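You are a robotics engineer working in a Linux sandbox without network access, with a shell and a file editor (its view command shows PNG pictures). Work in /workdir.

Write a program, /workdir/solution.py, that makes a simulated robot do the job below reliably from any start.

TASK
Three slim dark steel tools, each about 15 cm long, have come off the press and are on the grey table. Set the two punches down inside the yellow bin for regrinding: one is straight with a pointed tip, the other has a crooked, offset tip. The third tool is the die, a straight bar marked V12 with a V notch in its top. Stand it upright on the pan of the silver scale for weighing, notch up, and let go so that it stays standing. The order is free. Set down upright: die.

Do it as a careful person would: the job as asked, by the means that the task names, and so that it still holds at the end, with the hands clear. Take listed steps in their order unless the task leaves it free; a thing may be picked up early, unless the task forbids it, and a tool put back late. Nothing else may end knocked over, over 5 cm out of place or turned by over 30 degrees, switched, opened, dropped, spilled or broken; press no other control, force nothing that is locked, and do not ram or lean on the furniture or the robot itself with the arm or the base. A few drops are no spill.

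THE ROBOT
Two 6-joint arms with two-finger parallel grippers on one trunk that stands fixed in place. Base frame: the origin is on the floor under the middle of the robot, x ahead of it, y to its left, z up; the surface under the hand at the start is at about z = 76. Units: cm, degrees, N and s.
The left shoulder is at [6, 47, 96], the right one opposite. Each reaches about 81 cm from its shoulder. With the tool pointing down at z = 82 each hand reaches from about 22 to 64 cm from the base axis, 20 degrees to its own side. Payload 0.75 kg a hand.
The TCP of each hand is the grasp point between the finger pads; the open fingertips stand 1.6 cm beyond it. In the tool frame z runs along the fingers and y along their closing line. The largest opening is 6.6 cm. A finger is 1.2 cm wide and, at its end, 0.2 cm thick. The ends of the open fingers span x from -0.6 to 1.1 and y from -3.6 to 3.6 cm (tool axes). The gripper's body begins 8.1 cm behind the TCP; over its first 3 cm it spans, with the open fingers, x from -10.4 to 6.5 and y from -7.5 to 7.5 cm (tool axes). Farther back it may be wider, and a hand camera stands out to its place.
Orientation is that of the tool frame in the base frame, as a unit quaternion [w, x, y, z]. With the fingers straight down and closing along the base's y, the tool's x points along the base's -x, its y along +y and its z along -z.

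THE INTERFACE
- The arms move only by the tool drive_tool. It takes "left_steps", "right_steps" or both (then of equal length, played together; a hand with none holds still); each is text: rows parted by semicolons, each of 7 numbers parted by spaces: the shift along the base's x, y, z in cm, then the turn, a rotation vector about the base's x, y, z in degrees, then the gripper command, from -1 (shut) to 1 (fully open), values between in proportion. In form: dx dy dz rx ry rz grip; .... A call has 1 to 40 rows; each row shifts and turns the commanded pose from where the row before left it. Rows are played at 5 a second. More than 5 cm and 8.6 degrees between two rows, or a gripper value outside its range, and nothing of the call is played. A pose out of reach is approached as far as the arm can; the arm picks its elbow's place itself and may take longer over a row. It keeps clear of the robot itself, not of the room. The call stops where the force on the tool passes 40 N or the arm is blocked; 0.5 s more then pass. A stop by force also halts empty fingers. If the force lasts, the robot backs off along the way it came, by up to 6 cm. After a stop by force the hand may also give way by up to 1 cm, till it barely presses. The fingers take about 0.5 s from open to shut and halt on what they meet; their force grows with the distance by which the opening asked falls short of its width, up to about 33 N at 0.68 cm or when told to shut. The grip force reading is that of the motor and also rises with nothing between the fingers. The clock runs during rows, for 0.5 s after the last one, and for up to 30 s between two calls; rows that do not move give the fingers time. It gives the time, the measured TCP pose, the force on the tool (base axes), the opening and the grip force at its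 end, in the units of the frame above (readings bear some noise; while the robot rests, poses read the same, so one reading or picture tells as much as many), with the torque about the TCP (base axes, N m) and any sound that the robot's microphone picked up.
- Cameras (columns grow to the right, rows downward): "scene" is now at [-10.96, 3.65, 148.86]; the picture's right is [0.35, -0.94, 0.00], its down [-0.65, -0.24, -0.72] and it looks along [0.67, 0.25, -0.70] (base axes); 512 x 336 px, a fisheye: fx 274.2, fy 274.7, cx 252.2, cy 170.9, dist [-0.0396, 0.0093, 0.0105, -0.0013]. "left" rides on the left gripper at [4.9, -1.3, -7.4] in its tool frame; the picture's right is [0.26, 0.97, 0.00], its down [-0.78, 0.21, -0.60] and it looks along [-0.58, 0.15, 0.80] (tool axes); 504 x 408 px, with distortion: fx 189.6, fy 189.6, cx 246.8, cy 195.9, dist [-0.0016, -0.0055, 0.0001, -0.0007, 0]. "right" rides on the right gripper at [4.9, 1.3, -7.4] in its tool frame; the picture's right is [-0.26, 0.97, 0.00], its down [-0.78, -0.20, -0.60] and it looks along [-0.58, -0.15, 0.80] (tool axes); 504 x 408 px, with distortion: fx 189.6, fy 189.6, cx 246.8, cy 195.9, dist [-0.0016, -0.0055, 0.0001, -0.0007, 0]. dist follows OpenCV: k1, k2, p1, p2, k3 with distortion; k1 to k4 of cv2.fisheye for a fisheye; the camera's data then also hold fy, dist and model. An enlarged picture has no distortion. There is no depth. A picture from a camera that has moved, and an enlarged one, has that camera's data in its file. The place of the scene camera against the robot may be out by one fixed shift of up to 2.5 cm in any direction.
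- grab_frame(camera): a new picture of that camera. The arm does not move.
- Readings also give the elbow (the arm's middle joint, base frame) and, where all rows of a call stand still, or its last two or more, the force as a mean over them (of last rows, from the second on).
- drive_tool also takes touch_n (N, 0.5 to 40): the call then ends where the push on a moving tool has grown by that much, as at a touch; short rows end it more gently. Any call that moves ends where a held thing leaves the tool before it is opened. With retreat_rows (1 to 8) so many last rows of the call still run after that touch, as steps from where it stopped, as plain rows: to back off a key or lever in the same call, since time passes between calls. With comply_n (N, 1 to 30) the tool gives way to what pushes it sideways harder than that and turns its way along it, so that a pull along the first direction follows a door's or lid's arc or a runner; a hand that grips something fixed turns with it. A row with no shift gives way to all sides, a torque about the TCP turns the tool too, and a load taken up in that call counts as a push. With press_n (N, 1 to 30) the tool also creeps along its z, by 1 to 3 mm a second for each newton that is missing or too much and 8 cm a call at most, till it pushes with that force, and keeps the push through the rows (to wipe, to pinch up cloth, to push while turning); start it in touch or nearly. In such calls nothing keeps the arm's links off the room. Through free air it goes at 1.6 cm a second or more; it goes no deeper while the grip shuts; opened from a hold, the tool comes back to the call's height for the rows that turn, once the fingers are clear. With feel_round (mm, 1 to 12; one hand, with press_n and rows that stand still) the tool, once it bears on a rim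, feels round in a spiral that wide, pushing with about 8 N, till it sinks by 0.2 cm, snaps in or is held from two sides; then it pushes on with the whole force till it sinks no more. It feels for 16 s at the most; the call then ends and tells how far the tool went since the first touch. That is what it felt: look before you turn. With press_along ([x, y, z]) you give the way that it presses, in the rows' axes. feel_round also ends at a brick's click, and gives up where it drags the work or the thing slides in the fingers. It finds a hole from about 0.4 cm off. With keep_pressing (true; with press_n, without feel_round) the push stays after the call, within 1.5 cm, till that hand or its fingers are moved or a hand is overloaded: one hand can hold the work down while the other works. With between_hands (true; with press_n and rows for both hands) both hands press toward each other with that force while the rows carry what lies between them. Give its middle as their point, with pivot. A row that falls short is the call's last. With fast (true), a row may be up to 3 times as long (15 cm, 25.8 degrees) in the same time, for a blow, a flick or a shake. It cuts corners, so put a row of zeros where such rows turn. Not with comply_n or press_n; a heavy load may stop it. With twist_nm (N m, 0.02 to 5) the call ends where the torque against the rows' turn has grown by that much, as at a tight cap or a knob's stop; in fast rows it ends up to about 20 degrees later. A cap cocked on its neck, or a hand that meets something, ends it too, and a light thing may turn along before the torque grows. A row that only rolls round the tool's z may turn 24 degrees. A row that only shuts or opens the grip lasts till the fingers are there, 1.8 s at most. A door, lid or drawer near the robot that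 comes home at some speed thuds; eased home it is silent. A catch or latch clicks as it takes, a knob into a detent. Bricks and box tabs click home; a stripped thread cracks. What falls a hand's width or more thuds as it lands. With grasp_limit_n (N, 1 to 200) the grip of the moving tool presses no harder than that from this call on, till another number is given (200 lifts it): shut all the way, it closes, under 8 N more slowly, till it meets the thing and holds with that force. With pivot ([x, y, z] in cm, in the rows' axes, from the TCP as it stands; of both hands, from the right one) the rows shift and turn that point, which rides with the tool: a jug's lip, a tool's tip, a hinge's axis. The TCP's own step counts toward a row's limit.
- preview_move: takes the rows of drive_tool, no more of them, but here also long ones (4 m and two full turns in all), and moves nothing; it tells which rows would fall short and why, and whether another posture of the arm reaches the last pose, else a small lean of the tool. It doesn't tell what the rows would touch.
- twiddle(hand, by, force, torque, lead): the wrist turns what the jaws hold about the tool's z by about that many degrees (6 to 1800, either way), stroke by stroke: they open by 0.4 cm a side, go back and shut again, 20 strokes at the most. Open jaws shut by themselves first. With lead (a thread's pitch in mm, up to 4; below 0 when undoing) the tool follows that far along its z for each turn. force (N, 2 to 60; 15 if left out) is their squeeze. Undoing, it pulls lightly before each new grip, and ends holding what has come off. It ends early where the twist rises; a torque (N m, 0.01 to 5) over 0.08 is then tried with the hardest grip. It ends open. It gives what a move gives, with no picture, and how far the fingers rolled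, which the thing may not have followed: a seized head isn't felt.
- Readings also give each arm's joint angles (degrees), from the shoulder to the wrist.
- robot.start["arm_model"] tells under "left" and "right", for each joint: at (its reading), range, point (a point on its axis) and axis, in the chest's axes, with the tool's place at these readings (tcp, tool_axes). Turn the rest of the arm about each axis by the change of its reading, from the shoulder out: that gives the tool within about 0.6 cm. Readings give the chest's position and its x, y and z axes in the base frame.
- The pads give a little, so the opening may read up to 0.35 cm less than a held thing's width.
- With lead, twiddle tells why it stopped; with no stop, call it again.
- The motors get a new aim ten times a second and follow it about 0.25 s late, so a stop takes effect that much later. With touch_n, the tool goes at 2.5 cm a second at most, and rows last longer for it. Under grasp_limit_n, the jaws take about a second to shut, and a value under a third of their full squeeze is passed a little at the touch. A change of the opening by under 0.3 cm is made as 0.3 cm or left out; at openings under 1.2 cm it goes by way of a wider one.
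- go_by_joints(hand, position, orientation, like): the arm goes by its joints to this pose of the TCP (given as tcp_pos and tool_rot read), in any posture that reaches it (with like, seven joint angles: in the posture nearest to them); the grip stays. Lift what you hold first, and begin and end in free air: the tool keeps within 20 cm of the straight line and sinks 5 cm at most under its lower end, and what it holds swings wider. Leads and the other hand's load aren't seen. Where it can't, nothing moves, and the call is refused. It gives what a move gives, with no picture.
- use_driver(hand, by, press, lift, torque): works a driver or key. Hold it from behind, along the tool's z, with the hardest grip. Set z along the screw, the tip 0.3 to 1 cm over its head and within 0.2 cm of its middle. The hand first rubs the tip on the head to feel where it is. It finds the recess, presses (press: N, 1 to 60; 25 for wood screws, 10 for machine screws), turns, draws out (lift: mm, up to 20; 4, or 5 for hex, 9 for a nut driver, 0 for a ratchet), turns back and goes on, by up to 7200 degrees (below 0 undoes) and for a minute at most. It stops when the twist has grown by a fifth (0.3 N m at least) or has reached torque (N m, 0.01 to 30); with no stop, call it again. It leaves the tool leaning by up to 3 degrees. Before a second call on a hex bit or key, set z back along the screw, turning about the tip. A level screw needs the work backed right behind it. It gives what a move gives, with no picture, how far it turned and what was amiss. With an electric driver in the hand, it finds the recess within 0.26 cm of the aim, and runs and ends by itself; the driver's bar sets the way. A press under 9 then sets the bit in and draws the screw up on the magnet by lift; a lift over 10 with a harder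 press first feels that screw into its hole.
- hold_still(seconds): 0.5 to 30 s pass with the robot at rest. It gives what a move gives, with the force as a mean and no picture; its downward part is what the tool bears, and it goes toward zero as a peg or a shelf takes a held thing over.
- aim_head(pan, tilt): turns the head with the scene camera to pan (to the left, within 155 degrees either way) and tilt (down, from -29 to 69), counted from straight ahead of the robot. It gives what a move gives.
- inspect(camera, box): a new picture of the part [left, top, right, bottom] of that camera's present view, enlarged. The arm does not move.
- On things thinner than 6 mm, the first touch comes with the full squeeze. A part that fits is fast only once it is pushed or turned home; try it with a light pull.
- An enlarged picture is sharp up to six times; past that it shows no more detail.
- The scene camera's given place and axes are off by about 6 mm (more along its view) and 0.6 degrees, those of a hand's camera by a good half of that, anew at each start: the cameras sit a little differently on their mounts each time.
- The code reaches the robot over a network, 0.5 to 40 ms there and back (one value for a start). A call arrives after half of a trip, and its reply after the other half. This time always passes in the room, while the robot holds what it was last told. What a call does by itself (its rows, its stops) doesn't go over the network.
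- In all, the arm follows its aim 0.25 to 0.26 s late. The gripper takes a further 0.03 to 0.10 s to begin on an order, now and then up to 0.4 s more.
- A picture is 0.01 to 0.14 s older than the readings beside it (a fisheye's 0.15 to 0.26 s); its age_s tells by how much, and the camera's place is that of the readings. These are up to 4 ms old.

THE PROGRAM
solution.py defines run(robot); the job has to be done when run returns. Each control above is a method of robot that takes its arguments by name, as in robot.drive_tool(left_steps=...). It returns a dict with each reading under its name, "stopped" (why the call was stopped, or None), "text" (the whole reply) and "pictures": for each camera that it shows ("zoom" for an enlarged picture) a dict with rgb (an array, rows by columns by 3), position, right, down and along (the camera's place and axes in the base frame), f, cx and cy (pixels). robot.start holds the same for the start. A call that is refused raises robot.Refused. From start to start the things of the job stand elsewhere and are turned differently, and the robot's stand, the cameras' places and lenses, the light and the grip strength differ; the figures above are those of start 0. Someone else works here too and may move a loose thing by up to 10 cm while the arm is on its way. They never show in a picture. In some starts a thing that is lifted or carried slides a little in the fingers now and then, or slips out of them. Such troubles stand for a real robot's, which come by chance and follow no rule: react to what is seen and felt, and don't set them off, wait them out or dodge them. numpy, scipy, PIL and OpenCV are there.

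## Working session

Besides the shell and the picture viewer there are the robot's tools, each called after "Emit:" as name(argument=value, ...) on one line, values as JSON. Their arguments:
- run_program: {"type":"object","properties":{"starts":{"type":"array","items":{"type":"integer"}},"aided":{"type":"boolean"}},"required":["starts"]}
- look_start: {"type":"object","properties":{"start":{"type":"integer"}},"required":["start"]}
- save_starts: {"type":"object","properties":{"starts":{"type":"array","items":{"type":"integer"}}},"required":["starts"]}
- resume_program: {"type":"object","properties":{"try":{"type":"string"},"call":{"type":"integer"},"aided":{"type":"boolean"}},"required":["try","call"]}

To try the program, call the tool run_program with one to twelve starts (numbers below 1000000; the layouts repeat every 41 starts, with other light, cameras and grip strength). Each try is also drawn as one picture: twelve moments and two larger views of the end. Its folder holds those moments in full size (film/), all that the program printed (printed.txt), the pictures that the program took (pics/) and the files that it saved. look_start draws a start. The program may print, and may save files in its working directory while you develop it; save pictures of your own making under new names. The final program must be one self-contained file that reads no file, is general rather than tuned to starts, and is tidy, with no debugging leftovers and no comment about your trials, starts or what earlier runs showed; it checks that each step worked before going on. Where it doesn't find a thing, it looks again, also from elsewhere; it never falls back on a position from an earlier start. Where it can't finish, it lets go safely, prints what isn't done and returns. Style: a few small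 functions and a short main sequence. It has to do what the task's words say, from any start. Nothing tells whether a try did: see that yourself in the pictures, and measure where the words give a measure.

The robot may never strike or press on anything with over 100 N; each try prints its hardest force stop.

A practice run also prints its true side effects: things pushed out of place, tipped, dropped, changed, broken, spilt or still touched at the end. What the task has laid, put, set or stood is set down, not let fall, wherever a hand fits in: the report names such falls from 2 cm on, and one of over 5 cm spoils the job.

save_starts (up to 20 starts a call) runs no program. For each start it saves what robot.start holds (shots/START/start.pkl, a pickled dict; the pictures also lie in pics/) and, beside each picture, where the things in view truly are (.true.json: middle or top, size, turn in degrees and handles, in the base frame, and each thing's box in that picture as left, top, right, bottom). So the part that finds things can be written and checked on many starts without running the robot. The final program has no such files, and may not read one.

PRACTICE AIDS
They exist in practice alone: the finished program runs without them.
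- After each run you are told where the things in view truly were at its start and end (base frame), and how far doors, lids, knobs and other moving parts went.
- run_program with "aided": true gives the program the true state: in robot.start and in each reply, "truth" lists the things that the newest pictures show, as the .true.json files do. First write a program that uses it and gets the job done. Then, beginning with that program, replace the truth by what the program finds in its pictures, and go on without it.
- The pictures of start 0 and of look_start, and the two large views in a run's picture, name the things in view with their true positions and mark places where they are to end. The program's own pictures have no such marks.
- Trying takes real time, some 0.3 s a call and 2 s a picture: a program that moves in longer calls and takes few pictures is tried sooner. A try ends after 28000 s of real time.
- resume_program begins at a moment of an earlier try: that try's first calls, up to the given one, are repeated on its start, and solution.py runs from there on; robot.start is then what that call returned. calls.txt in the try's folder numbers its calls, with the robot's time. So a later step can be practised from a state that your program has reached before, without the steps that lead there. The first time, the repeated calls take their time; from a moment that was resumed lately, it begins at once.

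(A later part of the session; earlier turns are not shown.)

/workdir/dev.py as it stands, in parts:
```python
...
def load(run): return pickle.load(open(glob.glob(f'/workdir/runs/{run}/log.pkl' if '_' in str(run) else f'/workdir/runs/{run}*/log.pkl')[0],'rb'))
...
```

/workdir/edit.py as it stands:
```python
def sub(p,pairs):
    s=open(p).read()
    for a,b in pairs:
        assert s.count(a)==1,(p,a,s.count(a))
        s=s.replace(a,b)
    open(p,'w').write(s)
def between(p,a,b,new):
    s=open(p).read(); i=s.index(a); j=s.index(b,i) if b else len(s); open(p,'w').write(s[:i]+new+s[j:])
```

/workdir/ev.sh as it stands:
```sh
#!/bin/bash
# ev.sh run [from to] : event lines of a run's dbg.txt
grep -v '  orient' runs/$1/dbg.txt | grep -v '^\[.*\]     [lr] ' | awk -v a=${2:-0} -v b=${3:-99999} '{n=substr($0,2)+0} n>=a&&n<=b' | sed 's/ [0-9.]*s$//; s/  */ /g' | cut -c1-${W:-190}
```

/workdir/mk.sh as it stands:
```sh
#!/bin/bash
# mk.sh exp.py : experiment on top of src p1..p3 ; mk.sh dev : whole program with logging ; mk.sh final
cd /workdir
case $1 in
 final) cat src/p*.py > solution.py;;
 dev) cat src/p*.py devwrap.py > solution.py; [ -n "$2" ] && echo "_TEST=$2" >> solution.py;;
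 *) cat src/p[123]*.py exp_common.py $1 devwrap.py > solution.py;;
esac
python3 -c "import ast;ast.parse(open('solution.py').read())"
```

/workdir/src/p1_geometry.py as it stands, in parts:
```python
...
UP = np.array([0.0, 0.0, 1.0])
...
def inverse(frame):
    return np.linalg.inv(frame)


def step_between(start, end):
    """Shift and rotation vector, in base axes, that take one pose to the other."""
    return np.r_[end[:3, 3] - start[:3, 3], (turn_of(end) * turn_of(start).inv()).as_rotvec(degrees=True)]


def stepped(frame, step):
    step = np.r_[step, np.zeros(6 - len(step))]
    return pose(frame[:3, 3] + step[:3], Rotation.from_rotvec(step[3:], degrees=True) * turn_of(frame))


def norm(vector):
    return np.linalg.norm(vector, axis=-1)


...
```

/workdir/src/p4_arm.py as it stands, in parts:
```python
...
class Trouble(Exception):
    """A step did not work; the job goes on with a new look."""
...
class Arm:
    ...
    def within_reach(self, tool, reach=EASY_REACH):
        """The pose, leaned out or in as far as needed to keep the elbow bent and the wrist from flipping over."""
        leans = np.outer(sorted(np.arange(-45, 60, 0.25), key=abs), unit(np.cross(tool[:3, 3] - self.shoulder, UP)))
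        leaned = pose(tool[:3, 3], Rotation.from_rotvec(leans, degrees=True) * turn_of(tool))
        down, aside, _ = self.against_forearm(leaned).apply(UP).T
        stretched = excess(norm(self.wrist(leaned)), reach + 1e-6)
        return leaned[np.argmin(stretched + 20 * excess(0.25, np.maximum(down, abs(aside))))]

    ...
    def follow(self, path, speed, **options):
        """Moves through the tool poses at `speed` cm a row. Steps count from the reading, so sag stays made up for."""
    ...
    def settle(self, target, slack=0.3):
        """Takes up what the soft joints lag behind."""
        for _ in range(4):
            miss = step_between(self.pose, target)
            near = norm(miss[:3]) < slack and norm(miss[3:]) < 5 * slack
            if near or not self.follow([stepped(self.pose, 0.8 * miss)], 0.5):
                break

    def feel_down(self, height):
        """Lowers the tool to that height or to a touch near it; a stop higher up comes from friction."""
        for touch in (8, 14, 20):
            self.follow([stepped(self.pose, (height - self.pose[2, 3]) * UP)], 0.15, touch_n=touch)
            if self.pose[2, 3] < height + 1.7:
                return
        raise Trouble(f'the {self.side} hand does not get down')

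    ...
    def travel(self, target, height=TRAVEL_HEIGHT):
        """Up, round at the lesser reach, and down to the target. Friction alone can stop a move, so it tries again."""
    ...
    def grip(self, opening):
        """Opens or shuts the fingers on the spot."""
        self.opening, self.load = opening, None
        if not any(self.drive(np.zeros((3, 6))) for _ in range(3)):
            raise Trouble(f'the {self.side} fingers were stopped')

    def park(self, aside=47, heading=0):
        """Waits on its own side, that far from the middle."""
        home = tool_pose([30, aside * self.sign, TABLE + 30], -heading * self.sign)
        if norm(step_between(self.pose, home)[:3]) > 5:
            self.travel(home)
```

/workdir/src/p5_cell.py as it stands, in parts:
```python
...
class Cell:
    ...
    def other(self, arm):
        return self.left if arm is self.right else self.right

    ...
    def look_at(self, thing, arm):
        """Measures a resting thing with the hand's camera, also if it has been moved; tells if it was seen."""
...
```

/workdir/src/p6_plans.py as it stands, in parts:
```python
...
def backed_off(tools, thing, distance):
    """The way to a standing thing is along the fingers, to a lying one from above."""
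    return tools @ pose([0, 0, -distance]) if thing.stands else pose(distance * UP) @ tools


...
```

Emit:
run_program(starts=[39,41,43,46,50,55,58,64,67,69,71,78], aided=true)

```text
start 39: the program ran to its end; ended at 284 s after 200 calls; force stops 0; side effects: none; picture: runs/018_start39/film.png
truly, at the start (base frame, cm): straight punch middle [36.0, 26.0, 76.7], turned -90.0 degrees; parts bin middle [38.2, 3.2, 82.2], turned 127.0 degrees; offset punch middle [31.5, -19.0, 76.7], turned -171.0 degrees; bending die middle [41.5, -14.2, 83.5], turned 6.0 degrees; parts scale pan top [64.8, -20.0, 77.8], turned -90.0 degrees; bend key middle [54.5, -40.0, 84.3], slid to -0.0 (shut 0.0, open 0.5); parts scale tare button middle [54.4, -25.5, 77.9], slid to -0.0 (shut 0.0, open 0.2)
truly, at the end (base frame, cm): straight punch middle [38.1, 4.3, 77.1], turned 140.0 degrees; parts bin middle [38.2, 3.2, 82.2], turned 127.0 degrees; offset punch middle [38.2, 0.9, 78.4], turned -46.0 degrees; bending die middle [64.0, -18.7, 85.3], turned -51.0 degrees; parts scale pan top [64.8, -20.0, 77.8], turned -90.0 degrees; bend key middle [54.5, -40.0, 84.3], slid to -0.0 (shut 0.0, open 0.5); belt run key middle [54.5, -47.0, 84.3], slid to -0.0 (shut 0.0, open 0.5); angle bracket middle [56.8, 37.0, 78.7], turned -87.0 degrees; microfibre cloth middle [35.7, -54.2, 76.3], its own corners [[24.8, -42.9, 76.3], [24.3, -64.4, 76.4], [45.9, -65.0, 76.3], [46.5, -43.6, 76.4]], 100% lying open; control switch middle [63.2, -40.0, 84.7], turned to 45.0 degrees (shut -45.0, open 45.0); belt stop key middle [54.5, -54.0, 84.3], slid to -0.0 (shut 0.0, open 0.5); parts scale middle [63.0, -20.0, 76.9], turned -90.0 degrees; sanding block middle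 [65.0, 25.5, 77.5], turned -2.0 degrees
truly, parts that move: bend key slides from 0 (shut) to 5 (open) mm: -0 at the start, -0 to -0 on the way, -0 at the end; parts scale tare button slides from 0 (shut) to 2 (open) mm: -0 at the start, -0 to -0 on the way, -0 at the end; control switch turns from -45 (shut) to 45 (open) degrees: 45 at the start, 45 to 45 on the way, 45 at the end; belt run key slides from 0 (shut) to 5 (open) mm: -0 at the start, -0 to -0 on the way, -0 at the end; belt stop key slides from 0 (shut) to 5 (open) mm: -0 at the start, -0 to -0 on the way, -0 at the end; angle dial turns from -50 (shut) to 50 (open) degrees: -50 at the start, -50 to -50 on the way, -50 at the end; regrip switch turns from -45 (shut) to 45 (open) degrees: -45 at the start, -45 to -45 on the way, -45 at the end; counter reset key slides from 0 (shut) to 5 (open) mm: -0 at the start, -0 to -0 on the way, -0 at the end

start 41: the program ran to its end; ended at 290 s after 195 calls; force stops 0; side effects: none; picture: runs/018_start41/film.png
truly, at the start (base frame, cm): straight punch middle [41.0, 31.0, 76.7], turned -90.0 degrees; parts bin middle [37.7, 6.4, 82.2], turned -114.0 degrees; offset punch middle [36.5, -14.0, 76.7], turned -171.0 degrees; bending die middle [46.1, -24.6, 83.5], turned 140.0 degrees; parts scale pan top [69.8, -15.0, 77.8], turned -90.0 degrees; parts scale tare button middle [59.4, -20.5, 77.9], slid to -0.0 (shut 0.0, open 0.2)
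truly, at the end (base frame, cm): straight punch middle [36.4, 6.8, 77.1], turned 56.0 degrees; parts bin middle [37.7, 6.4, 82.2], turned -114.0 degrees; offset punch middle [36.5, 6.0, 78.6], turned -151.0 degrees; bending die middle [67.2, -16.3, 85.3], turned 120.0 degrees; parts scale pan top [69.8, -15.0, 77.8], turned -90.0 degrees; microfibre cloth middle [40.7, -49.2, 76.3], its own corners [[29.8, -37.9, 76.3], [29.3, -59.4, 76.4], [50.9, -60.0, 76.3], [51.4, -38.6, 76.4]], 100% lying open; belt run key middle [59.5, -42.0, 84.3], slid to -0.0 (shut 0.0, open 0.5); belt stop key middle [59.5, -49.0, 84.3], slid to -0.0 (shut 0.0, open 0.5)
truly, parts that move: parts scale tare button slides from 0 (shut) to 2 (open) mm: -0 at the start, -0 to -0 on the way, -0 at the end; bend key slides from 0 (shut) to 5 (open) mm: -0 at the start, -0 to -0 on the way, -0 at the end; control switch turns from -45 (shut) to 45 (open) degrees: 45 at the start, 45 to 45 on the way, 45 at the end; belt stop key slides from 0 (shut) to 5 (open) mm: -0 at the start, -0 to -0 on the way, -0 at the end; belt run key slides from 0 (shut) to 5 (open) mm: -0 at the start, -0 to -0 on the way, -0 at the end; angle dial turns from -50 (shut) to 50 (open) degrees: -50 at the start, -50 to -50 on the way, -50 at the end; counter reset key slides from 0 (shut) to 5 (open) mm: -0 at the start, -0 to -0 on the way, -0 at the end; regrip switch turns from -45 (shut) to 45 (open) degrees: -45 at the start, -45 to -45 on the way, -45 at the end

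start 43: the program ran to its end; ended at 258 s after 193 calls; force stops 0; side effects: none; picture: runs/018_start43/film.png
truly, at the start (base frame, cm): straight punch middle [36.0, 31.0, 76.7], turned -90.0 degrees; parts bin middle [32.6, 8.6, 82.2], turned -106.0 degrees; offset punch middle [31.5, -14.0, 76.7], turned -171.0 degrees; bending die middle [39.7, -20.4, 83.5], turned -133.0 degrees; parts scale pan top [64.8, -15.0, 77.8], turned -90.0 degrees; parts scale tare button middle [54.4, -20.5, 77.9], slid to -0.0 (shut 0.0, open 0.2); bend key middle [54.5, -35.0, 84.3], slid to -0.0 (shut 0.0, open 0.5); control switch middle [63.2, -35.0, 84.7], turned to 45.0 degrees (shut -45.0, open 45.0); parts scale middle [63.0, -15.0, 76.9], turned -90.0 degrees
truly, at the end (base frame, cm): straight punch middle [32.1, 10.0, 77.1], turned 61.0 degrees; parts bin middle [32.6, 8.6, 82.2], turned -106.0 degrees; offset punch middle [32.0, 6.1, 77.1], turned -118.0 degrees; bending die middle [65.8, -16.3, 85.3], turned -49.0 degrees; parts scale pan top [64.8, -15.0, 77.8], turned -90.0 degrees; belt run key middle [54.5, -42.0, 84.3], slid to -0.0 (shut 0.0, open 0.5); parts scale tare button middle [54.4, -20.5, 77.9], slid to -0.0 (shut 0.0, open 0.2); microfibre cloth middle [35.7, -49.2, 76.3], its own corners [[24.8, -37.9, 76.3], [24.3, -59.4, 76.4], [45.9, -60.0, 76.3], [46.5, -38.6, 76.4]], 100% lying open; belt stop key middle [54.5, -49.0, 84.3], slid to -0.0 (shut 0.0, open 0.5); control switch middle [63.2, -35.0, 84.7], turned to 45.0 degrees (shut -45.0, open 45.0); angle bracket middle [56.8, 42.0, 78.7], turned -87.0 degrees; gauge slider middle [70.7, 14.7, 92.0], slid to 0.0 (shut 0.0, open 9.8); angle dial middle [63.2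, -43.5, 84.7], turned to -50.0 degrees (shut -50.0, open 50.0)
truly, parts that move: parts scale tare button slides from 0 (shut) to 2 (open) mm: -0 at the start, -0 to -0 on the way, -0 at the end; bend key slides from 0 (shut) to 5 (open) mm: -0 at the start, -0 to -0 on the way, -0 at the end; control switch turns from -45 (shut) to 45 (open) degrees: 45 at the start, 45 to 45 on the way, 45 at the end; angle dial turns from -50 (shut) to 50 (open) degrees: -50 at the start, -50 to -50 on the way, -50 at the end; gauge slider slides from 0 (shut) to 98 (open) mm: 0 at the start, 0 to 0 on the way, 0 at the end; belt stop key slides from 0 (shut) to 5 (open) mm: -0 at the start, -0 to -0 on the way, -0 at the end; belt run key slides from 0 (shut) to 5 (open) mm: -0 at the start, -0 to -0 on the way, -0 at the end; counter reset key slides from 0 (shut) to 5 (open) mm: -0 at the start, -0 to -0 on the way, -0 at the end

start 46: the program ran to its end; ended at 377 s after 247 calls; force stops 0; side effects: none; picture: runs/018_start46/film.png
truly, at the start (base frame, cm): straight punch middle [36.0, 31.0, 76.7], turned -90.0 degrees; parts bin middle [35.1, 7.2, 82.2], turned -1.0 degrees; offset punch middle [31.5, -14.0, 76.7], turned -171.0 degrees; bending die middle [40.0, -13.6, 83.5], turned -28.0 degrees; parts scale pan top [64.8, -15.0, 77.8], turned -90.0 degrees; parts scale tare button middle [54.4, -20.5, 77.9], slid to -0.0 (shut 0.0, open 0.2); gauge slider middle [70.7, 14.7, 92.0], slid to 0.0 (shut 0.0, open 9.8); bend key middle [54.5, -35.0, 84.3], slid to -0.0 (shut 0.0, open 0.5)
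truly, at the end (base frame, cm): straight punch middle [35.0, 8.9, 77.1], turned 149.0 degrees; parts bin middle [35.1, 7.2, 82.2], turned -1.0 degrees; offset punch middle [38.6, 5.0, 77.1], turned -15.0 degrees; bending die middle [66.8, -15.1, 85.3], turned 38.0 degrees; parts scale pan top [64.8, -15.0, 77.8], turned -90.0 degrees; bend key middle [54.5, -35.0, 84.3], slid to -0.0 (shut 0.0, open 0.5); belt run key middle [54.5, -42.0, 84.3], slid to -0.0 (shut 0.0, open 0.5); microfibre cloth middle [35.7, -49.2, 76.3], its own corners [[24.8, -37.9, 76.3], [24.3, -59.4, 76.4], [45.9, -60.0, 76.3], [46.5, -38.6, 76.4]], 100% lying open; belt stop key middle [54.5, -49.0, 84.3], slid to -0.0 (shut 0.0, open 0.5); control switch middle [63.2, -35.0, 84.7], turned to 45.0 degrees (shut -45.0, open 45.0); angle bracket middle [56.8, 42.0, 78.7], turned -87.0 degrees; angle dial middle [63.2, -43.5, 84.7], turned to -50.0 degrees (shut -50.0, open 50.0); gauge slider middle [70.7, 14.7, 92.0], slid to 0.0 (shut 0.0, open 9.8); counter reset key middle [54.5, -56.0, 84.3], slid to -0.0 (shut 0.0, open 0.5)
truly, parts that move: parts scale tare button slides from 0 (shut) to 2 (open) mm: -0 at the start, -0 to -0 on the way, -0 at the end; gauge slider slides from 0 (shut) to 98 (open) mm: 0 at the start, 0 to 0 on the way, 0 at the end; bend key slides from 0 (shut) to 5 (open) mm: -0 at the start, -0 to -0 on the way, -0 at the end; belt stop key slides from 0 (shut) to 5 (open) mm: -0 at the start, -0 to -0 on the way, -0 at the end; control switch turns from -45 (shut) to 45 (open) degrees: 45 at the start, 45 to 45 on the way, 45 at the end; angle dial turns from -50 (shut) to 50 (open) degrees: -50 at the start, -50 to -50 on the way, -50 at the end; counter reset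 key slides from 0 (shut) to 5 (open) mm: -0 at the start, -0 to -0 on the way, -0 at the end; belt run key slides from 0 (shut) to 5 (open) mm: -0 at the start, -0 to -0 on the way, -0 at the end
the right hand does not get down
the offset punch is not where it was

start 50: the program ran to its end; ended at 280 s after 195 calls; force stops 0; side effects: none; picture: runs/018_start50/film.png
truly, at the start (base frame, cm): straight punch middle [36.0, 31.0, 76.7], turned -90.0 degrees; parts bin middle [34.8, 5.2, 82.2], turned -96.0 degrees; offset punch middle [31.5, -14.0, 76.7], turned -171.0 degrees; bending die middle [45.6, -28.6, 83.5], turned -21.0 degrees; parts scale pan top [64.8, -15.0, 77.8], turned -90.0 degrees; bend key middle [54.5, -35.0, 84.3], slid to -0.0 (shut 0.0, open 0.5); parts scale tare button middle [54.4, -20.5, 77.9], slid to -0.0 (shut 0.0, open 0.2); belt run key middle [54.5, -42.0, 84.3], slid to -0.0 (shut 0.0, open 0.5); control switch middle [63.2, -35.0, 84.7], turned to 45.0 degrees (shut -45.0, open 45.0); microfibre cloth middle [35.7, -49.2, 76.3], its own corners [[24.8, -37.9, 76.3], [24.3, -59.4, 76.4], [45.9, -60.0, 76.3], [46.4, -38.6, 76.4]], 100% lying open; parts scale middle [63.0, -15.0, 76.9], turned -90.0 degrees
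truly, at the end (base frame, cm): straight punch middle [33.9, 5.5, 77.1], turned -147.0 degrees; parts bin middle [34.8, 5.2, 82.2], turned -96.0 degrees; offset punch middle [33.6, 9.7, 77.1], turned 105.0 degrees; bending die middle [65.6, -15.6, 85.3], turned 11.0 degrees; parts scale pan top [64.8, -15.0, 77.8], turned -90.0 degrees; bend key middle [54.5, -35.0, 84.3], slid to -0.0 (shut 0.0, open 0.5); belt run key middle [54.5, -42.0, 84.3], slid to -0.0 (shut 0.0, open 0.5); parts scale tare button middle [54.4, -20.5, 77.9], slid to -0.0 (shut 0.0, open 0.2); microfibre cloth middle [35.7, -49.2, 76.3], its own corners [[24.8, -37.9, 76.3], [24.3, -59.4, 76.4], [45.9, -60.0, 76.3], [46.4, -38.6, 76.4]], 100% lying open; belt stop key middle [54.5, -49.0, 84.3], slid to -0.0 (shut 0.0, open 0.5); control switch middle [63.2, -35.0, 84.7], turned to 45.0 degrees (shut -45.0, open 45.0); angle dial middle [63.2, -43.5, 84.7], turned to -50.0 degrees (shut -50.0, open 50.0); angle bracket middle [56.8, 42.0, 78.7], turned -87.0 degrees; gauge slider middle [70.7, 14.6, 92.0], slid to 0.0 (shut 0.0, open 9.8)
truly, parts that move: bend key slides from 0 (shut) to 5 (open) mm: -0 at the start, -0 to -0 on the way, -0 at the end; parts scale tare button slides from 0 (shut) to 2 (open) mm: -0 at the start, -0 to -0 on the way, -0 at the end; belt run key slides from 0 (shut) to 5 (open) mm: -0 at the start, -0 to -0 on the way, -0 at the end; control switch turns from -45 (shut) to 45 (open) degrees: 45 at the start, 45 to 45 on the way, 45 at the end; angle dial turns from -50 (shut) to 50 (open) degrees: -50 at the start, -50 to -50 on the way, -50 at the end; counter reset key slides from 0 (shut) to 5 (open) mm: -0 at the start, -0 to -0 on the way, -0 at the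 end; gauge slider slides from 0 (shut) to 98 (open) mm: 0 at the start, 0 to 0 on the way, 0 at the end; belt stop key slides from 0 (shut) to 5 (open) mm: -0 at the start, -0 to -0 on the way, -0 at the end

start 55: the program ran to its end; ended at 310 s after 227 calls; force stops 0; side effects: none; picture: runs/018_start55/film.png
truly, at the start (base frame, cm): straight punch middle [36.0, 36.0, 76.7], turned -90.0 degrees; parts bin middle [35.1, 12.4, 82.2], turned 70.0 degrees; offset punch middle [31.5, -9.0, 76.7], turned -171.0 degrees; bending die middle [46.9, -12.5, 83.5], turned -61.0 degrees; parts scale pan top [64.8, -10.0, 77.8], turned -90.0 degrees; bend key middle [54.5, -30.0, 84.3], slid to -0.0 (shut 0.0, open 0.5); gauge slider middle [70.7, 19.7, 92.0], slid to 0.0 (shut 0.0, open 9.8)
truly, at the end (base frame, cm): straight punch middle [34.3, 13.6, 77.1], turned -131.0 degrees; parts bin middle [35.1, 12.4, 82.2], turned 70.0 degrees; offset punch middle [36.5, 14.5, 78.5], turned 53.0 degrees; bending die middle [63.2, -10.0, 85.3], turned -156.0 degrees; parts scale pan top [64.8, -10.0, 77.8], turned -90.0 degrees; belt run key middle [54.5, -37.0, 84.3], slid to -0.0 (shut 0.0, open 0.5); microfibre cloth middle [35.7, -44.2, 76.3], its own corners [[24.8, -32.9, 76.3], [24.3, -54.4, 76.4], [45.9, -55.0, 76.3], [46.5, -33.6, 76.4]], 100% lying open; belt stop key middle [54.5, -44.0, 84.3], slid to -0.0 (shut 0.0, open 0.5); parts scale tare button middle [54.4, -15.5, 77.9], slid to -0.0 (shut 0.0, open 0.2); control switch middle [63.2, -30.0, 84.7], turned to 45.0 degrees (shut -45.0, open 45.0); angle dial middle [63.2, -38.5, 84.7], turned to -50.0 degrees (shut -50.0, open 50.0); counter reset key middle [54.5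, -51.0, 84.3], slid to -0.0 (shut 0.0, open 0.5); gauge slider middle [70.7, 19.7, 92.0], slid to 0.0 (shut 0.0, open 9.8)
truly, parts that move: bend key slides from 0 (shut) to 5 (open) mm: -0 at the start, -0 to -0 on the way, -0 at the end; gauge slider slides from 0 (shut) to 98 (open) mm: 0 at the start, 0 to 0 on the way, 0 at the end; belt stop key slides from 0 (shut) to 5 (open) mm: -0 at the start, -0 to -0 on the way, -0 at the end; control switch turns from -45 (shut) to 45 (open) degrees: 45 at the start, 45 to 45 on the way, 45 at the end; angle dial turns from -50 (shut) to 50 (open) degrees: -50 at the start, -50 to -50 on the way, -50 at the end; belt run key slides from 0 (shut) to 5 (open) mm: -0 at the start, -0 to -0 on the way, -0 at the end; counter reset key slides from 0 (shut) to 5 (open) mm: -0 at the start, -0 to -0 on the way, -0 at the end; parts scale tare button slides from 0 (shut) to 2 (open) mm: -0 at the start, -0 to -0 on the way, -0 at the end
the straight punch is not where it was

start 58: the program ran to its end; ended at 287 s after 197 calls; force stops 0; side effects: none; picture: runs/018_start58/film.png
truly, at the start (base frame, cm): straight punch middle [41.0, 31.0, 76.7], turned -90.0 degrees; parts bin middle [46.6, 8.3, 82.2], turned 95.0 degrees; offset punch middle [36.5, -14.0, 76.7], turned -171.0 degrees; bending die middle [48.7, -15.4, 83.5], turned 16.0 degrees; parts scale pan top [69.8, -15.0, 77.8], turned -90.0 degrees
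truly, at the end (base frame, cm): straight punch middle [46.8, 8.6, 77.1], turned 4.0 degrees; parts bin middle [46.6, 8.3, 82.2], turned 95.0 degrees; offset punch middle [42.4, 10.8, 78.2], turned 120.0 degrees; bending die middle [65.9, -14.7, 85.3], turned -61.0 degrees; parts scale pan top [69.8, -15.0, 77.8], turned -90.0 degrees; microfibre cloth middle [40.7, -49.2, 76.3], its own corners [[29.8, -37.9, 76.3], [29.3, -59.4, 76.4], [50.9, -60.0, 76.3], [51.5, -38.6, 76.4]], 100% lying open; belt run key middle [59.5, -42.0, 84.3], slid to -0.0 (shut 0.0, open 0.5); belt stop key middle [59.5, -49.0, 84.3], slid to -0.0 (shut 0.0, open 0.5)
truly, parts that move: bend key slides from 0 (shut) to 5 (open) mm: -0 at the start, -0 to -0 on the way, -0 at the end; control switch turns from -45 (shut) to 45 (open) degrees: 45 at the start, 45 to 45 on the way, 45 at the end; parts scale tare button slides from 0 (shut) to 2 (open) mm: -0 at the start, -0 to -0 on the way, -0 at the end; belt stop key slides from 0 (shut) to 5 (open) mm: -0 at the start, -0 to -0 on the way, -0 at the end; belt run key slides from 0 (shut) to 5 (open) mm: -0 at the start, -0 to -0 on the way, -0 at the end; angle dial turns from -50 (shut) to 50 (open) degrees: -50 at the start, -50 to -50 on the way, -50 at the end; regrip switch turns from -45 (shut) to 45 (open) degrees: -45 at the start, -45 to -45 on the way, -45 at the end; counter reset key slides from 0 (shut) to 5 (open) mm: -0 at the start, -0 to -0 on the way, -0 at the end

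start 64: the program ran to its end; ended at 277 s after 194 calls; force stops 1, the hardest at 40 N; side effects: none; picture: runs/018_start64/film.png
truly, at the start (base frame, cm): straight punch middle [36.0, 31.0, 76.7], turned -90.0 degrees; parts bin middle [38.4, 8.8, 82.2], turned 4.0 degrees; offset punch middle [31.5, -14.0, 76.7], turned -171.0 degrees; bending die middle [39.2, -18.9, 83.5], turned 3.0 degrees; parts scale pan top [64.8, -15.0, 77.8], turned -90.0 degrees; bend key middle [54.5, -35.0, 84.3], slid to -0.0 (shut 0.0, open 0.5); parts scale tare button middle [54.4, -20.5, 77.9], slid to -0.0 (shut 0.0, open 0.2); belt run key middle [54.5, -42.0, 84.3], slid to -0.0 (shut 0.0, open 0.5); control switch middle [63.2, -35.0, 84.7], turned to 45.0 degrees (shut -45.0, open 45.0); parts scale middle [63.0, -15.0, 76.9], turned -90.0 degrees; microfibre cloth middle [35.7, -49.2, 76.3], its own corners [[24.8, -37.9, 76.3], [24.3, -59.4, 76.4], [45.9, -60.0, 76.3], [46.4, -38.6, 76.4]], 100% lying open
truly, at the end (base frame, cm): straight punch middle [38.0, 7.9, 77.1], turned -115.0 degrees; parts bin middle [38.4, 8.8, 82.2], turned 4.0 degrees; offset punch middle [41.2, 6.3, 77.1], turned -8.0 degrees; bending die middle [62.6, -15.3, 85.3], turned -53.0 degrees; parts scale pan top [64.8, -15.0, 77.8], turned -90.0 degrees; bend key middle [54.5, -35.0, 84.3], slid to -0.0 (shut 0.0, open 0.5); belt run key middle [54.5, -42.0, 84.3], slid to -0.0 (shut 0.0, open 0.5); parts scale tare button middle [54.4, -20.5, 77.9], slid to -0.0 (shut 0.0, open 0.2); microfibre cloth middle [35.7, -49.2, 76.3], its own corners [[24.8, -37.9, 76.3], [24.3, -59.4, 76.4], [45.9, -60.0, 76.3], [46.4, -38.6, 76.4]], 100% lying open; belt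 stop key middle [54.5, -49.0, 84.3], slid to -0.0 (shut 0.0, open 0.5); control switch middle [63.2, -35.0, 84.7], turned to 45.0 degrees (shut -45.0, open 45.0); angle dial middle [63.2, -43.5, 84.7], turned to -50.0 degrees (shut -50.0, open 50.0); angle bracket middle [56.8, 42.0, 78.7], turned -87.0 degrees; gauge slider middle [70.7, 14.6, 92.0], slid to 0.0 (shut 0.0, open 9.8); counter reset key middle [54.5, -56.0, 84.3], slid to -0.0 (shut 0.0, open 0.5)
truly, parts that move: bend key slides from 0 (shut) to 5 (open) mm: -0 at the start, -0 to -0 on the way, -0 at the end; parts scale tare button slides from 0 (shut) to 2 (open) mm: -0 at the start, -0 to -0 on the way, -0 at the end; belt run key slides from 0 (shut) to 5 (open) mm: -0 at the start, -0 to -0 on the way, -0 at the end; control switch turns from -45 (shut) to 45 (open) degrees: 45 at the start, 45 to 45 on the way, 45 at the end; angle dial turns from -50 (shut) to 50 (open) degrees: -50 at the start, -50 to -50 on the way, -50 at the end; gauge slider slides from 0 (shut) to 98 (open) mm: 0 at the start, 0 to 0 on the way, 0 at the end; belt stop key slides from 0 (shut) to 5 (open) mm: -0 at the start, -0 to -0 on the way, -0 at the end; counter reset key slides from 0 (shut) to 5 (open) mm: -0 at the start, -0 to -0 on the way, -0 at the end

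start 67: the program ran to its end; ended at 297 s after 199 calls; force stops 1, the hardest at 40 N; side effects: none; picture: runs/018_start67/film.png
truly, at the start (base frame, cm): straight punch middle [36.0, 36.0, 76.7], turned -90.0 degrees; parts bin middle [31.4, 12.5, 82.2], turned 4.0 degrees; offset punch middle [31.5, -9.0, 76.7], turned -171.0 degrees; bending die middle [44.8, -7.7, 83.5], turned 60.0 degrees; parts scale pan top [64.8, -10.0, 77.8], turned -90.0 degrees; parts scale tare button middle [54.4, -15.5, 77.9], slid to -0.0 (shut 0.0, open 0.2); bend key middle [54.5, -30.0, 84.3], slid to -0.0 (shut 0.0, open 0.5); gauge slider middle [70.7, 19.6, 92.0], slid to 0.0 (shut 0.0, open 9.8)
truly, at the end (base frame, cm): straight punch middle [32.5, 11.1, 77.1], turned -140.0 degrees; parts bin middle [31.4, 12.5, 82.2], turned 4.0 degrees; offset punch middle [32.9, 10.3, 78.6], turned 43.0 degrees; bending die middle [64.2, -12.6, 85.3], turned 131.0 degrees; parts scale pan top [64.8, -10.0, 77.8], turned -90.0 degrees; belt run key middle [54.5, -37.0, 84.3], slid to -0.0 (shut 0.0, open 0.5); microfibre cloth middle [35.7, -44.2, 76.3], its own corners [[24.8, -32.9, 76.3], [24.3, -54.4, 76.4], [45.9, -55.0, 76.3], [46.4, -33.6, 76.4]], 100% lying open; belt stop key middle [54.5, -44.0, 84.3], slid to -0.0 (shut 0.0, open 0.5); parts scale tare button middle [54.4, -15.5, 77.9], slid to -0.0 (shut 0.0, open 0.2); control switch middle [63.2, -30.0, 84.7], turned to 45.0 degrees (shut -45.0, open 45.0); angle dial middle [63.2, -38.5, 84.7], turned to -50.0 degrees (shut -50.0, open 50.0); counter reset key middle [54.5, -51.0, 84.3], slid to -0.0 (shut 0.0, open 0.5); gauge slider middle [70.7, 19.6, 92.0], slid to 0.0 (shut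 0.0, open 9.8)
truly, parts that move: parts scale tare button slides from 0 (shut) to 2 (open) mm: -0 at the start, -0 to -0 on the way, -0 at the end; bend key slides from 0 (shut) to 5 (open) mm: -0 at the start, -0 to -0 on the way, -0 at the end; gauge slider slides from 0 (shut) to 98 (open) mm: 0 at the start, 0 to 0 on the way, 0 at the end; control switch turns from -45 (shut) to 45 (open) degrees: 45 at the start, 45 to 45 on the way, 45 at the end; angle dial turns from -50 (shut) to 50 (open) degrees: -50 at the start, -50 to -50 on the way, -50 at the end; counter reset key slides from 0 (shut) to 5 (open) mm: -0 at the start, -0 to -0 on the way, -0 at the end; belt run key slides from 0 (shut) to 5 (open) mm: -0 at the start, -0 to -0 on the way, -0 at the end; belt stop key slides from 0 (shut) to 5 (open) mm: -0 at the start, -0 to -0 on the way, -0 at the end

start 69: the program ran to its end; ended at 307 s after 198 calls; force stops 0; side effects: none; picture: runs/018_start69/film.png
truly, at the start (base frame, cm): straight punch middle [36.0, 31.0, 76.7], turned -90.0 degrees; parts bin middle [36.3, 5.7, 82.2], turned 85.0 degrees; offset punch middle [31.5, -14.0, 76.7], turned -171.0 degrees; bending die middle [25.9, -26.0, 83.5], turned -149.0 degrees; parts scale pan top [64.8, -15.0, 77.8], turned -90.0 degrees; parts scale tare button middle [54.4, -20.5, 77.9], slid to -0.0 (shut 0.0, open 0.2)
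truly, at the end (base frame, cm): straight punch middle [37.8, 5.0, 77.1], turned 0.0 degrees; parts bin middle [36.3, 5.7, 82.2], turned 85.0 degrees; offset punch middle [34.9, 3.3, 78.3], turned -64.0 degrees; bending die middle [64.6, -16.5, 85.3], turned -71.0 degrees; parts scale pan top [64.8, -15.0, 77.8], turned -90.0 degrees; bend key middle [54.5, -35.0, 84.3], slid to -0.0 (shut 0.0, open 0.5); belt run key middle [54.5, -42.0, 84.3], slid to -0.0 (shut 0.0, open 0.5); microfibre cloth middle [35.7, -49.2, 76.3], its own corners [[24.8, -37.9, 76.3], [24.3, -59.4, 76.4], [45.9, -60.0, 76.3], [46.4, -38.6, 76.4]], 100% lying open; belt stop key middle [54.5, -49.0, 84.3], slid to -0.0 (shut 0.0, open 0.5); control switch middle [63.2, -35.0, 84.7], turned to 45.0 degrees (shut -45.0, open 45.0); angle bracket middle [56.8, 42.0, 78.7], turned -87.0 degrees; gauge slider middle [70.7, 14.6, 92.0], slid to 0.0 (shut 0.0, open 9.8); angle dial middle [63.2, -43.5, 84.7], turned to -50.0 degrees (shut -50.0, open 50.0)
truly, parts that move: parts scale tare button slides from 0 (shut) to 2 (open) mm: -0 at the start, -0 to -0 on the way, -0 at the end; belt run key slides from 0 (shut) to 5 (open) mm: -0 at the start, -0 to -0 on the way, -0 at the end; control switch turns from -45 (shut) to 45 (open) degrees: 45 at the start, 45 to 45 on the way, 45 at the end; gauge slider slides from 0 (shut) to 98 (open) mm: 0 at the start, 0 to 0 on the way, 0 at the end; angle dial turns from -50 (shut) to 50 (open) degrees: -50 at the start, -50 to -50 on the way, -50 at the end; bend key slides from 0 (shut) to 5 (open) mm: -0 at the start, -0 to -0 on the way, -0 at the end; belt stop key slides from 0 (shut) to 5 (open) mm: -0 at the start, -0 to -0 on the way, -0 at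 the end; counter reset key slides from 0 (shut) to 5 (open) mm: -0 at the start, -0 to -0 on the way, -0 at the end

start 71: the program ran to its end; ended at 295 s after 209 calls; force stops 0; side effects: none; picture: runs/018_start71/film.png
truly, at the start (base frame, cm): straight punch middle [36.0, 36.0, 76.7], turned -90.0 degrees; parts bin middle [31.8, 17.1, 82.2], turned 100.0 degrees; offset punch middle [31.5, -9.0, 76.7], turned -171.0 degrees; bending die middle [37.8, -14.4, 83.5], turned -14.0 degrees; parts scale pan top [64.8, -10.0, 77.8], turned -90.0 degrees; gauge slider middle [70.7, 19.6, 92.0], slid to 0.0 (shut 0.0, open 9.8); parts scale tare button middle [54.4, -15.5, 77.9], slid to -0.0 (shut 0.0, open 0.2); bend key middle [54.5, -30.0, 84.3], slid to -0.0 (shut 0.0, open 0.5); height gauge middle [65.8, 16.7, 85.8], turned -90.0 degrees; sanding block middle [65.0, 35.5, 77.5], turned -2.0 degrees; angle bracket middle [56.8, 47.0, 78.7], turned -87.0 degrees
truly, at the end (base frame, cm): straight punch middle [32.3, 16.8, 77.1], turned -104.0 degrees; parts bin middle [31.8, 17.2, 82.2], turned 99.0 degrees; offset punch middle [33.6, 22.3, 77.1], turned 89.0 degrees; bending die middle [62.8, -10.8, 85.3], turned -61.0 degrees; parts scale pan top [64.8, -10.0, 77.8], turned -90.0 degrees; belt run key middle [54.5, -37.0, 84.3], slid to -0.0 (shut 0.0, open 0.5); microfibre cloth middle [35.7, -44.2, 76.3], its own corners [[24.8, -32.9, 76.3], [24.3, -54.4, 76.4], [45.9, -55.0, 76.3], [46.4, -33.6, 76.4]], 100% lying open; belt stop key middle [54.5, -44.0, 84.3], slid to -0.0 (shut 0.0, open 0.5); parts scale tare button middle [54.4, -15.5, 77.9], slid to -0.0 (shut 0.0, open 0.2); control switch middle [63.2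, -30.0, 84.7], turned to 45.0 degrees (shut -45.0, open 45.0); counter reset key middle [54.5, -51.0, 84.3], slid to -0.0 (shut 0.0, open 0.5); angle dial middle [63.2, -38.5, 84.7], turned to -50.0 degrees (shut -50.0, open 50.0); gauge slider middle [70.7, 19.6, 92.0], slid to 0.0 (shut 0.0, open 9.8); regrip switch middle [63.2, -47.0, 84.7], turned to -45.0 degrees (shut -45.0, open 45.0)
truly, parts that move: gauge slider slides from 0 (shut) to 98 (open) mm: 0 at the start, 0 to 0 on the way, 0 at the end; parts scale tare button slides from 0 (shut) to 2 (open) mm: -0 at the start, -0 to -0 on the way, -0 at the end; bend key slides from 0 (shut) to 5 (open) mm: -0 at the start, -0 to -0 on the way, -0 at the end; belt stop key slides from 0 (shut) to 5 (open) mm: -0 at the start, -0 to -0 on the way, -0 at the end; control switch turns from -45 (shut) to 45 (open) degrees: 45 at the start, 45 to 45 on the way, 45 at the end; angle dial turns from -50 (shut) to 50 (open) degrees: -50 at the start, -50 to -50 on the way, -50 at the end; counter reset key slides from 0 (shut) to 5 (open) mm: -0 at the start, -0 to -0 on the way, -0 at the end; belt run key slides from 0 (shut) to 5 (open) mm: -0 at the start, -0 to -0 on the way, -0 at the end
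the offset punch has been moved

start 78: the program ran to its end; ended at 279 s after 208 calls; force stops 0; side effects: none; picture: runs/018_start78/film.png
truly, at the start (base frame, cm): straight punch middle [36.0, 31.0, 76.7], turned -90.0 degrees; parts bin middle [38.5, 9.4, 82.2], turned 58.0 degrees; offset punch middle [31.5, -14.0, 76.7], turned -171.0 degrees; bending die middle [39.0, -11.4, 83.5], turned 146.0 degrees; parts scale pan top [64.8, -15.0, 77.8], turned -90.0 degrees; parts scale tare button middle [54.4, -20.5, 77.9], slid to -0.0 (shut 0.0, open 0.2)
truly, at the end (base frame, cm): straight punch middle [37.5, 8.6, 77.1], turned -108.0 degrees; parts bin middle [38.5, 9.4, 82.2], turned 58.0 degrees; offset punch middle [39.9, 8.7, 78.6], turned 78.0 degrees; bending die middle [61.3, -16.1, 85.3], turned 119.0 degrees; parts scale pan top [64.8, -15.0, 77.8], turned -90.0 degrees; bend key middle [54.5, -35.0, 84.3], slid to -0.0 (shut 0.0, open 0.5); belt run key middle [54.5, -42.0, 84.3], slid to -0.0 (shut 0.0, open 0.5); parts scale tare button middle [54.4, -20.5, 77.9], slid to -0.0 (shut 0.0, open 0.2); microfibre cloth middle [35.7, -49.2, 76.3], its own corners [[24.8, -37.9, 76.3], [24.3, -59.4, 76.4], [45.9, -60.0, 76.3], [46.4, -38.6, 76.4]], 100% lying open; control switch middle [63.2, -35.0, 84.7], turned to 45.0 degrees (shut -45.0, open 45.0); belt stop key middle [54.5, -49.0, 84.3], slid to -0.0 (shut 0.0, open 0.5); angle bracket middle [56.8, 42.0, 78.7], turned -87.0 degrees; angle dial middle [63.2, -43.5, 84.7], turned to -50.0 degrees (shut -50.0, open 50.0); gauge slider middle [70.7, 14.6, 92.0], slid to 0.0 (shut 0.0, open 9.8); parts scale middle [63.0, -15.0, 76.9], turned -90.0 degrees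; sanding block middle [65.0, 30.5, 77.5], turned -2.0 degrees
truly, parts that move: parts scale tare button slides from 0 (shut) to 2 (open) mm: -0 at the start, -0 to -0 on the way, -0 at the end; control switch turns from -45 (shut) to 45 (open) degrees: 45 at the start, 45 to 45 on the way, 45 at the end; angle dial turns from -50 (shut) to 50 (open) degrees: -50 at the start, -50 to -50 on the way, -50 at the end; gauge slider slides from 0 (shut) to 98 (open) mm: 0 at the start, 0 to 0 on the way, 0 at the end; bend key slides from 0 (shut) to 5 (open) mm: -0 at the start, -0 to -0 on the way, -0 at the end; belt stop key slides from 0 (shut) to 5 (open) mm: -0 at the start, -0 to -0 on the way, -0 at the end; counter reset key slides from 0 (shut) to 5 (open) mm: -0 at the start, -0 to -0 on the way, -0 at the end; belt run key slides from 0 (shut) to 5 (open) mm: -0 at the start, -0 to -0 on the way, -0 at the end
the straight punch has been moved
the straight punch has been moved
```

```bash
cd /workdir; cp -r src /tmp/src_018; for r in runs/018*; do echo $r $(grep -o 'look_in_bin .*' $r/dbg.txt | cut -d' ' -f2,4 | tr ' \n' '/ '); done; n=$(grep -n "does not get down" runs/018_start46/dbg.txt | cut -d: -f1); sed -n "$((n-14)),$((n+3))p" runs/018_start46/dbg.txt | grep -v orient | cut -c1-230; W=200 ./ev.sh 018_start46 | grep -A9 "does not get"; python3 -c "
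import json;[print(t) for t in json.load(open('shots/0/pics/000_scene.true.json')) if 'pan' in t['name']]" | cut -c1-400
```

```text
runs/018_start39 32.25/1.00 61.0/1.00
runs/018_start41 30.75/1.00 54.75/1.00
runs/018_start43 31.5/1.00 60.5/1.00
runs/018_start46 32.0/0.91 32.0/1.00 31.5/1.00 59.0/1.00
runs/018_start50 31.75/1.00 61.25/1.00
runs/018_start55 0.0/0.99 31.0/1.00 51.5/1.00
runs/018_start58 30.0/1.00 50.25/1.00
runs/018_start64 30.75/1.00 61.25/1.00
runs/018_start67 29.25/0.98 48.0/1.00
runs/018_start69 31.75/0.99 49.25/1.00
runs/018_start71 30.25/1.00 60.0/1.00
runs/018_start78 32.0/0.99 53.5/1.00
[140 182.6] >> pick  right offset punch  
[141 201.8]     l 40 d [ -1.6  38.2   2.9  -3.7   1.6 191.4] at [ 29.4  44.7 108.1] q [106.  -4. 100.   2.] F [-9.  1. -8.] w 6.59 0.0  
[142 202.9]     l 3 d [0.1 2.4 0.  0.  0.  5.8] at [ 29.5  47.2 108.2] q [106.  -4. 100.   2.] F [-8. -0. -9.] w 6.59 0.2  
[143 204.0]     r 3 d [0. 0. 0. 0. 0. 0.] at [ 29.8 -46.8 106. ] q [114.   1.  89.  -2.] F [ 5. -1.  5.] w 5.38 0.0  
[144 210.6]     r 30 d [  2.8  29.4 -16.5  24.1  -8.9  90.4] at [ 32.6 -17.4  89.9] q [119.  36.  43. -80.] F [1. 2. 7.] w 5.38 0.1  
[148 210.6] look_at True 0.69 [0.69, 0.77] offset punch at [ 31.5 -13.9  76.7] az -90 lean 90.0 low 76.00 | TRUE [31.5, -14.0, 76.7] yaw -171.0 tilt 90 low 76.0 [-0.  -0.2  0.1 -1.   0.6 -1. ] 1.2s
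[149 213.7]     r 7 d [-0.   0.4 -7.2 -0.5 -0.9 -1.6] at [ 32.6 -17.1  82.7] q [123.  47.  31. -93.] F [3. 0. 6.] w 5.38 0.0  
[153 213.7] look_at True 0.69 [0.69, 0.77] offset punch at [ 31.5 -13.8  76.7] az -89 lean 90.0 low 76.00 | TRUE [31.5, -14.0, 76.7] yaw -171.0 tilt 90 low 76.0 [ 0.  -0.  -0.  -0.4  1.3 -0.2] 1.3s
[154 216.4]     r 4 d [-0.1 -0.  -2.6 -0.8 -0.8 -0.6] at [ 32.5 -17.   80.1] q [124.  52.  27. -98.] F [6. 1. 6.] w 5.38 0.0  
[155 218.8]     r 19 d [ 0.   0.  -2.8  0.   0.   0. ] at [ 32.5 -16.9  79.4] q [ 124.   56.   26. -101.] F [-3. -1. -1.] w 5.34 0.0 STOP stopped in row 10 (right hand): the force on the tool changed by as much as was asked; the 
[156 220.8]     r 14 d [ 0.  0. -2.  0.  0.  0.] at [ 32.6 -16.7  79.4] q [ 124.   57.   25. -104.] F [ 1.  2. -3.] w 5.34 0.1 STOP stopped in row 7 (right hand): the force on the tool changed by as much as was asked; the  
[157 223.4]     r 14 d [ 0.   0.  -2.1  0.   0.   0. ] at [ 32.7 -16.5  79.4] q [ 124.   59.   25. -104.] F [-2.  1. -2.] w 5.34 0.0 STOP stopped in row 10 (right hand): the force on the tool changed by as much as was asked; the 
[157 223.4] !! TROUBLE the right hand does not get down
[157 223.4] >> pick  right offset punch  
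[158 231.1]     r 3 d [0. 0. 0. 0. 0. 0.] at [ 32.7 -16.6  79.4] q [ 124.   58.   25. -104.] F [-1.  1. -1.] w 5.38 0.0  
[159 232.4]     r 4 d [-0.2 -0.5 10.6  7.2  0.8  0.3] at [ 32.2 -17.1  88.9] q [124.  50.  38. -94.] F [ -2.   1. -10.] w 5.38 0.1  
[157 223.4] !! TROUBLE the right hand does not get down
[157 223.4] >> pick right offset punch 
[163 232.4] look_at False 0.25 [] offset punch none [-0.1 -0. -0.3 -0.2 0.5 -0.8]
[163 232.4] !! TROUBLE the offset punch is not where it was
[163 232.4] >> punch_in_bin offset punch
[170 251.7] look_in_bin 31.5 shown 1.00
[186 263.1] search_for True 0.70 offset punch at [ 31.8 -19.4 76.8] az -90 lean 90.0 low 76.00 | TRUE [31.7, -19.1, 76.7] yaw -173.0 tilt 90 low 76.0
[186 263.1] >> pick right offset punch 
[193 294.6] look_at True 0.63 [0.63, 0.8] offset punch at [ 31.7 -18.9 76.8] az -90 lean 90.0 low 76.00 | TRUE [31.7, -19.1, 76.7] yaw -173.0 tilt 90 low 76.0 [ 0. -0.1 0.1 -0.8 0.9 -1.1]
[198 297.7] look_at True 0.71 [0.71, 0.78] offset punch at [ 31.6 -19. 76.8] az -90 lean 90.0 low 76.00 | TRUE [31.7, -19.1, 76.7] yaw -173.0 tilt 90 low 76.0 [-0.1 -0. 0. -0.4 1.1 -0.5]Traceback (most recent call last):
  File "<string>", line 2, in <module>
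    import json;[print(t) for t in json.load(open('shots/0/pics/000_scene.true.json')) if 'pan' in t['name']]
                                                                                                   ~^^^^^^^^
TypeError: string indices must be integers, not 'str'
```

```bash
cd /workdir; python3 - <<'E'
import pickle
L=pickle.load(open('runs/018_start46/log.pkl','rb'))
for i in range(150,164):
    n,k,o=L[i]
    print(i,n,o.get('time_s'),o.get('right_tcp_pos'),[(t['centre'],t['yaw']) for t in o.get('truth') or [] if t['name']=='offset punch'])
for n,k,o in L[:40]:
    for t in o.get('truth') or []:
        if t['name']=='parts scale pan': print({a:b for a,b in t.items() if a!='box'}); break
    else: continue
    break
E
```

```text
150 inspect None None [([31.5, -14.0, 76.7], -171.0)]
151 inspect None None [([31.5, -14.0, 76.7], -171.0)]
152 inspect None None [([31.5, -14.0, 76.7], -171.0)]
153 inspect None None [([31.5, -14.0, 76.7], -171.0)]
154 drive_tool 216.4 [32.52, -17.05, 80.12] [([31.6, -19.5, 76.7], -171.0)]
155 drive_tool 218.8 [32.49, -16.91, 79.4] [([31.6, -19.4, 76.7], -178.0)]
156 drive_tool 220.8 [32.63, -16.72, 79.42] [([31.6, -19.3, 76.7], -179.0)]
157 drive_tool 223.4 [32.73, -16.53, 79.43] [([31.7, -19.1, 76.8], -178.0)]
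158 drive_tool 231.1 [32.72, -16.55, 79.45] [([31.7, -19.1, 76.7], -173.0)]
159 drive_tool 232.4 [32.24, -17.06, 88.94] [([31.7, -19.1, 76.7], -173.0)]
160 inspect None None [([31.7, -19.1, 76.7], -173.0)]
161 inspect None None [([31.7, -19.1, 76.7], -173.0)]
162 inspect None None [([31.7, -19.1, 76.7], -173.0)]
163 inspect None None [([31.7, -19.1, 76.7], -173.0)]
{'name': 'parts scale pan', 'top': [64.8, -15.0, 77.8], 'size': [14.6, 14.0], 'yaw': -90.0}
```

```bash
cd /workdir; for r in runs/018*; do echo $r $(grep -c 'search_for False' $r/dbg.txt) $(grep -o 'search_for True [0-9.]*' $r/dbg.txt | cut -d' ' -f3 | tr '\n' ' ') '|' $(grep -B3 'let_go *right' $r/dbg.txt | grep -o 'die at.*lean [0-9.]* low [0-9.]*' | head -1 | grep -o 'lean.*') $(grep -o 'cpu [0-9]*' $r/dbg.txt); done | cut -c1-150
```

```text
runs/018_start39 0 0.79 0.82 0.79 0.68 0.59 0.80 0.79 | lean 0.1 low 77.86 cpu 91
runs/018_start41 0 0.81 0.87 0.67 0.68 0.63 0.77 0.80 | lean 0.5 low 77.70 cpu 103
runs/018_start43 0 0.77 0.86 0.83 0.67 0.66 0.78 0.82 | lean 0.5 low 77.71 cpu 97
runs/018_start46 0 0.75 0.86 0.75 0.68 0.67 0.80 0.70 0.79 | lean 0.1 low 77.74 cpu 126
runs/018_start50 0 0.69 0.83 0.73 0.62 0.66 0.84 0.76 | lean 0.0 low 77.78 cpu 101
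runs/018_start55 0 0.80 0.84 0.81 0.70 0.71 0.86 0.45 0.85 | lean 0.3 low 77.79 cpu 116
runs/018_start58 0 0.79 0.79 0.85 0.71 0.69 0.81 0.77 | lean 0.5 low 77.98 cpu 101
runs/018_start64 0 0.78 0.87 0.74 0.71 0.69 0.82 0.82 | lean 0.5 low 78.02 cpu 94
runs/018_start67 0 0.77 0.85 0.68 0.66 0.61 0.80 0.84 | lean 0.5 low 77.76 cpu 96
runs/018_start69 0 0.80 0.81 0.65 0.69 0.63 0.82 0.79 | lean 0.5 low 77.67 cpu 97
runs/018_start71 0 0.69 0.86 0.75 0.64 0.63 0.84 0.85 | lean 0.2 low 77.66 cpu 108
runs/018_start78 0 0.76 0.86 0.85 0.70 0.71 0.79 0.80 | lean 0.3 low 77.86 cpu 102
```

```bash
cd /workdir; python3 - <<'E'
from edit import *
between('src/p7_job.py','def pick(','def let_go','''def confirm(cell, arm, thing, limit):
    """Measures the thing anew, and makes sure that it is within that distance of where it was."""
    before = thing.pose
    if not cell.look_at(thing, arm):
        raise Trouble(f'the {thing.name} is not where it was')
    change = step_between(before, thing.pose)
    if norm(change[:3]) > limit or norm(change[3:]) > 15:
        raise Trouble(f'the {thing.name} has been moved')


def pick(cell, arm, thing, tool, opening):
    """Closes in on the thing in stages, looking at it between them, then grips and lifts it."""
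    grasp = inverse(thing.pose) @ tool
    cell.other(arm).park()
    arm.grip(opening)
    arm.travel(arm.within_reach(backed_off(tool, thing, 12)))
    for back, limit in ((4.5, 3.0), (0 if thing.stands else 1.8, 1.5)):
        confirm(cell, arm, thing, limit)
        target = backed_off(thing.pose @ grasp, thing, back)
        if not arm.follow([backed_off(target, thing, 0.3)], back / 8 + 0.5):
            raise Trouble(f'the hand was stopped on its way to the {thing.name}')
        arm.settle(target, 0.3 + back / 10)
    if not thing.stands:
        arm.feel_down(target[2, 3] - back - 0.7)
        confirm(cell, arm, thing, 2.0)
    arm.grip(0)
    if not 1 < arm.width < 4.5:
        raise Trouble(f'the fingers missed the {thing.name}')
    arm.load, arm.taken_at = thing, arm.pose
    arm.follow([stepped(arm.pose, 5.5 * UP)], 0.7)
    return arm


''')
E
./mk.sh dev
```

```text
(no output)
```

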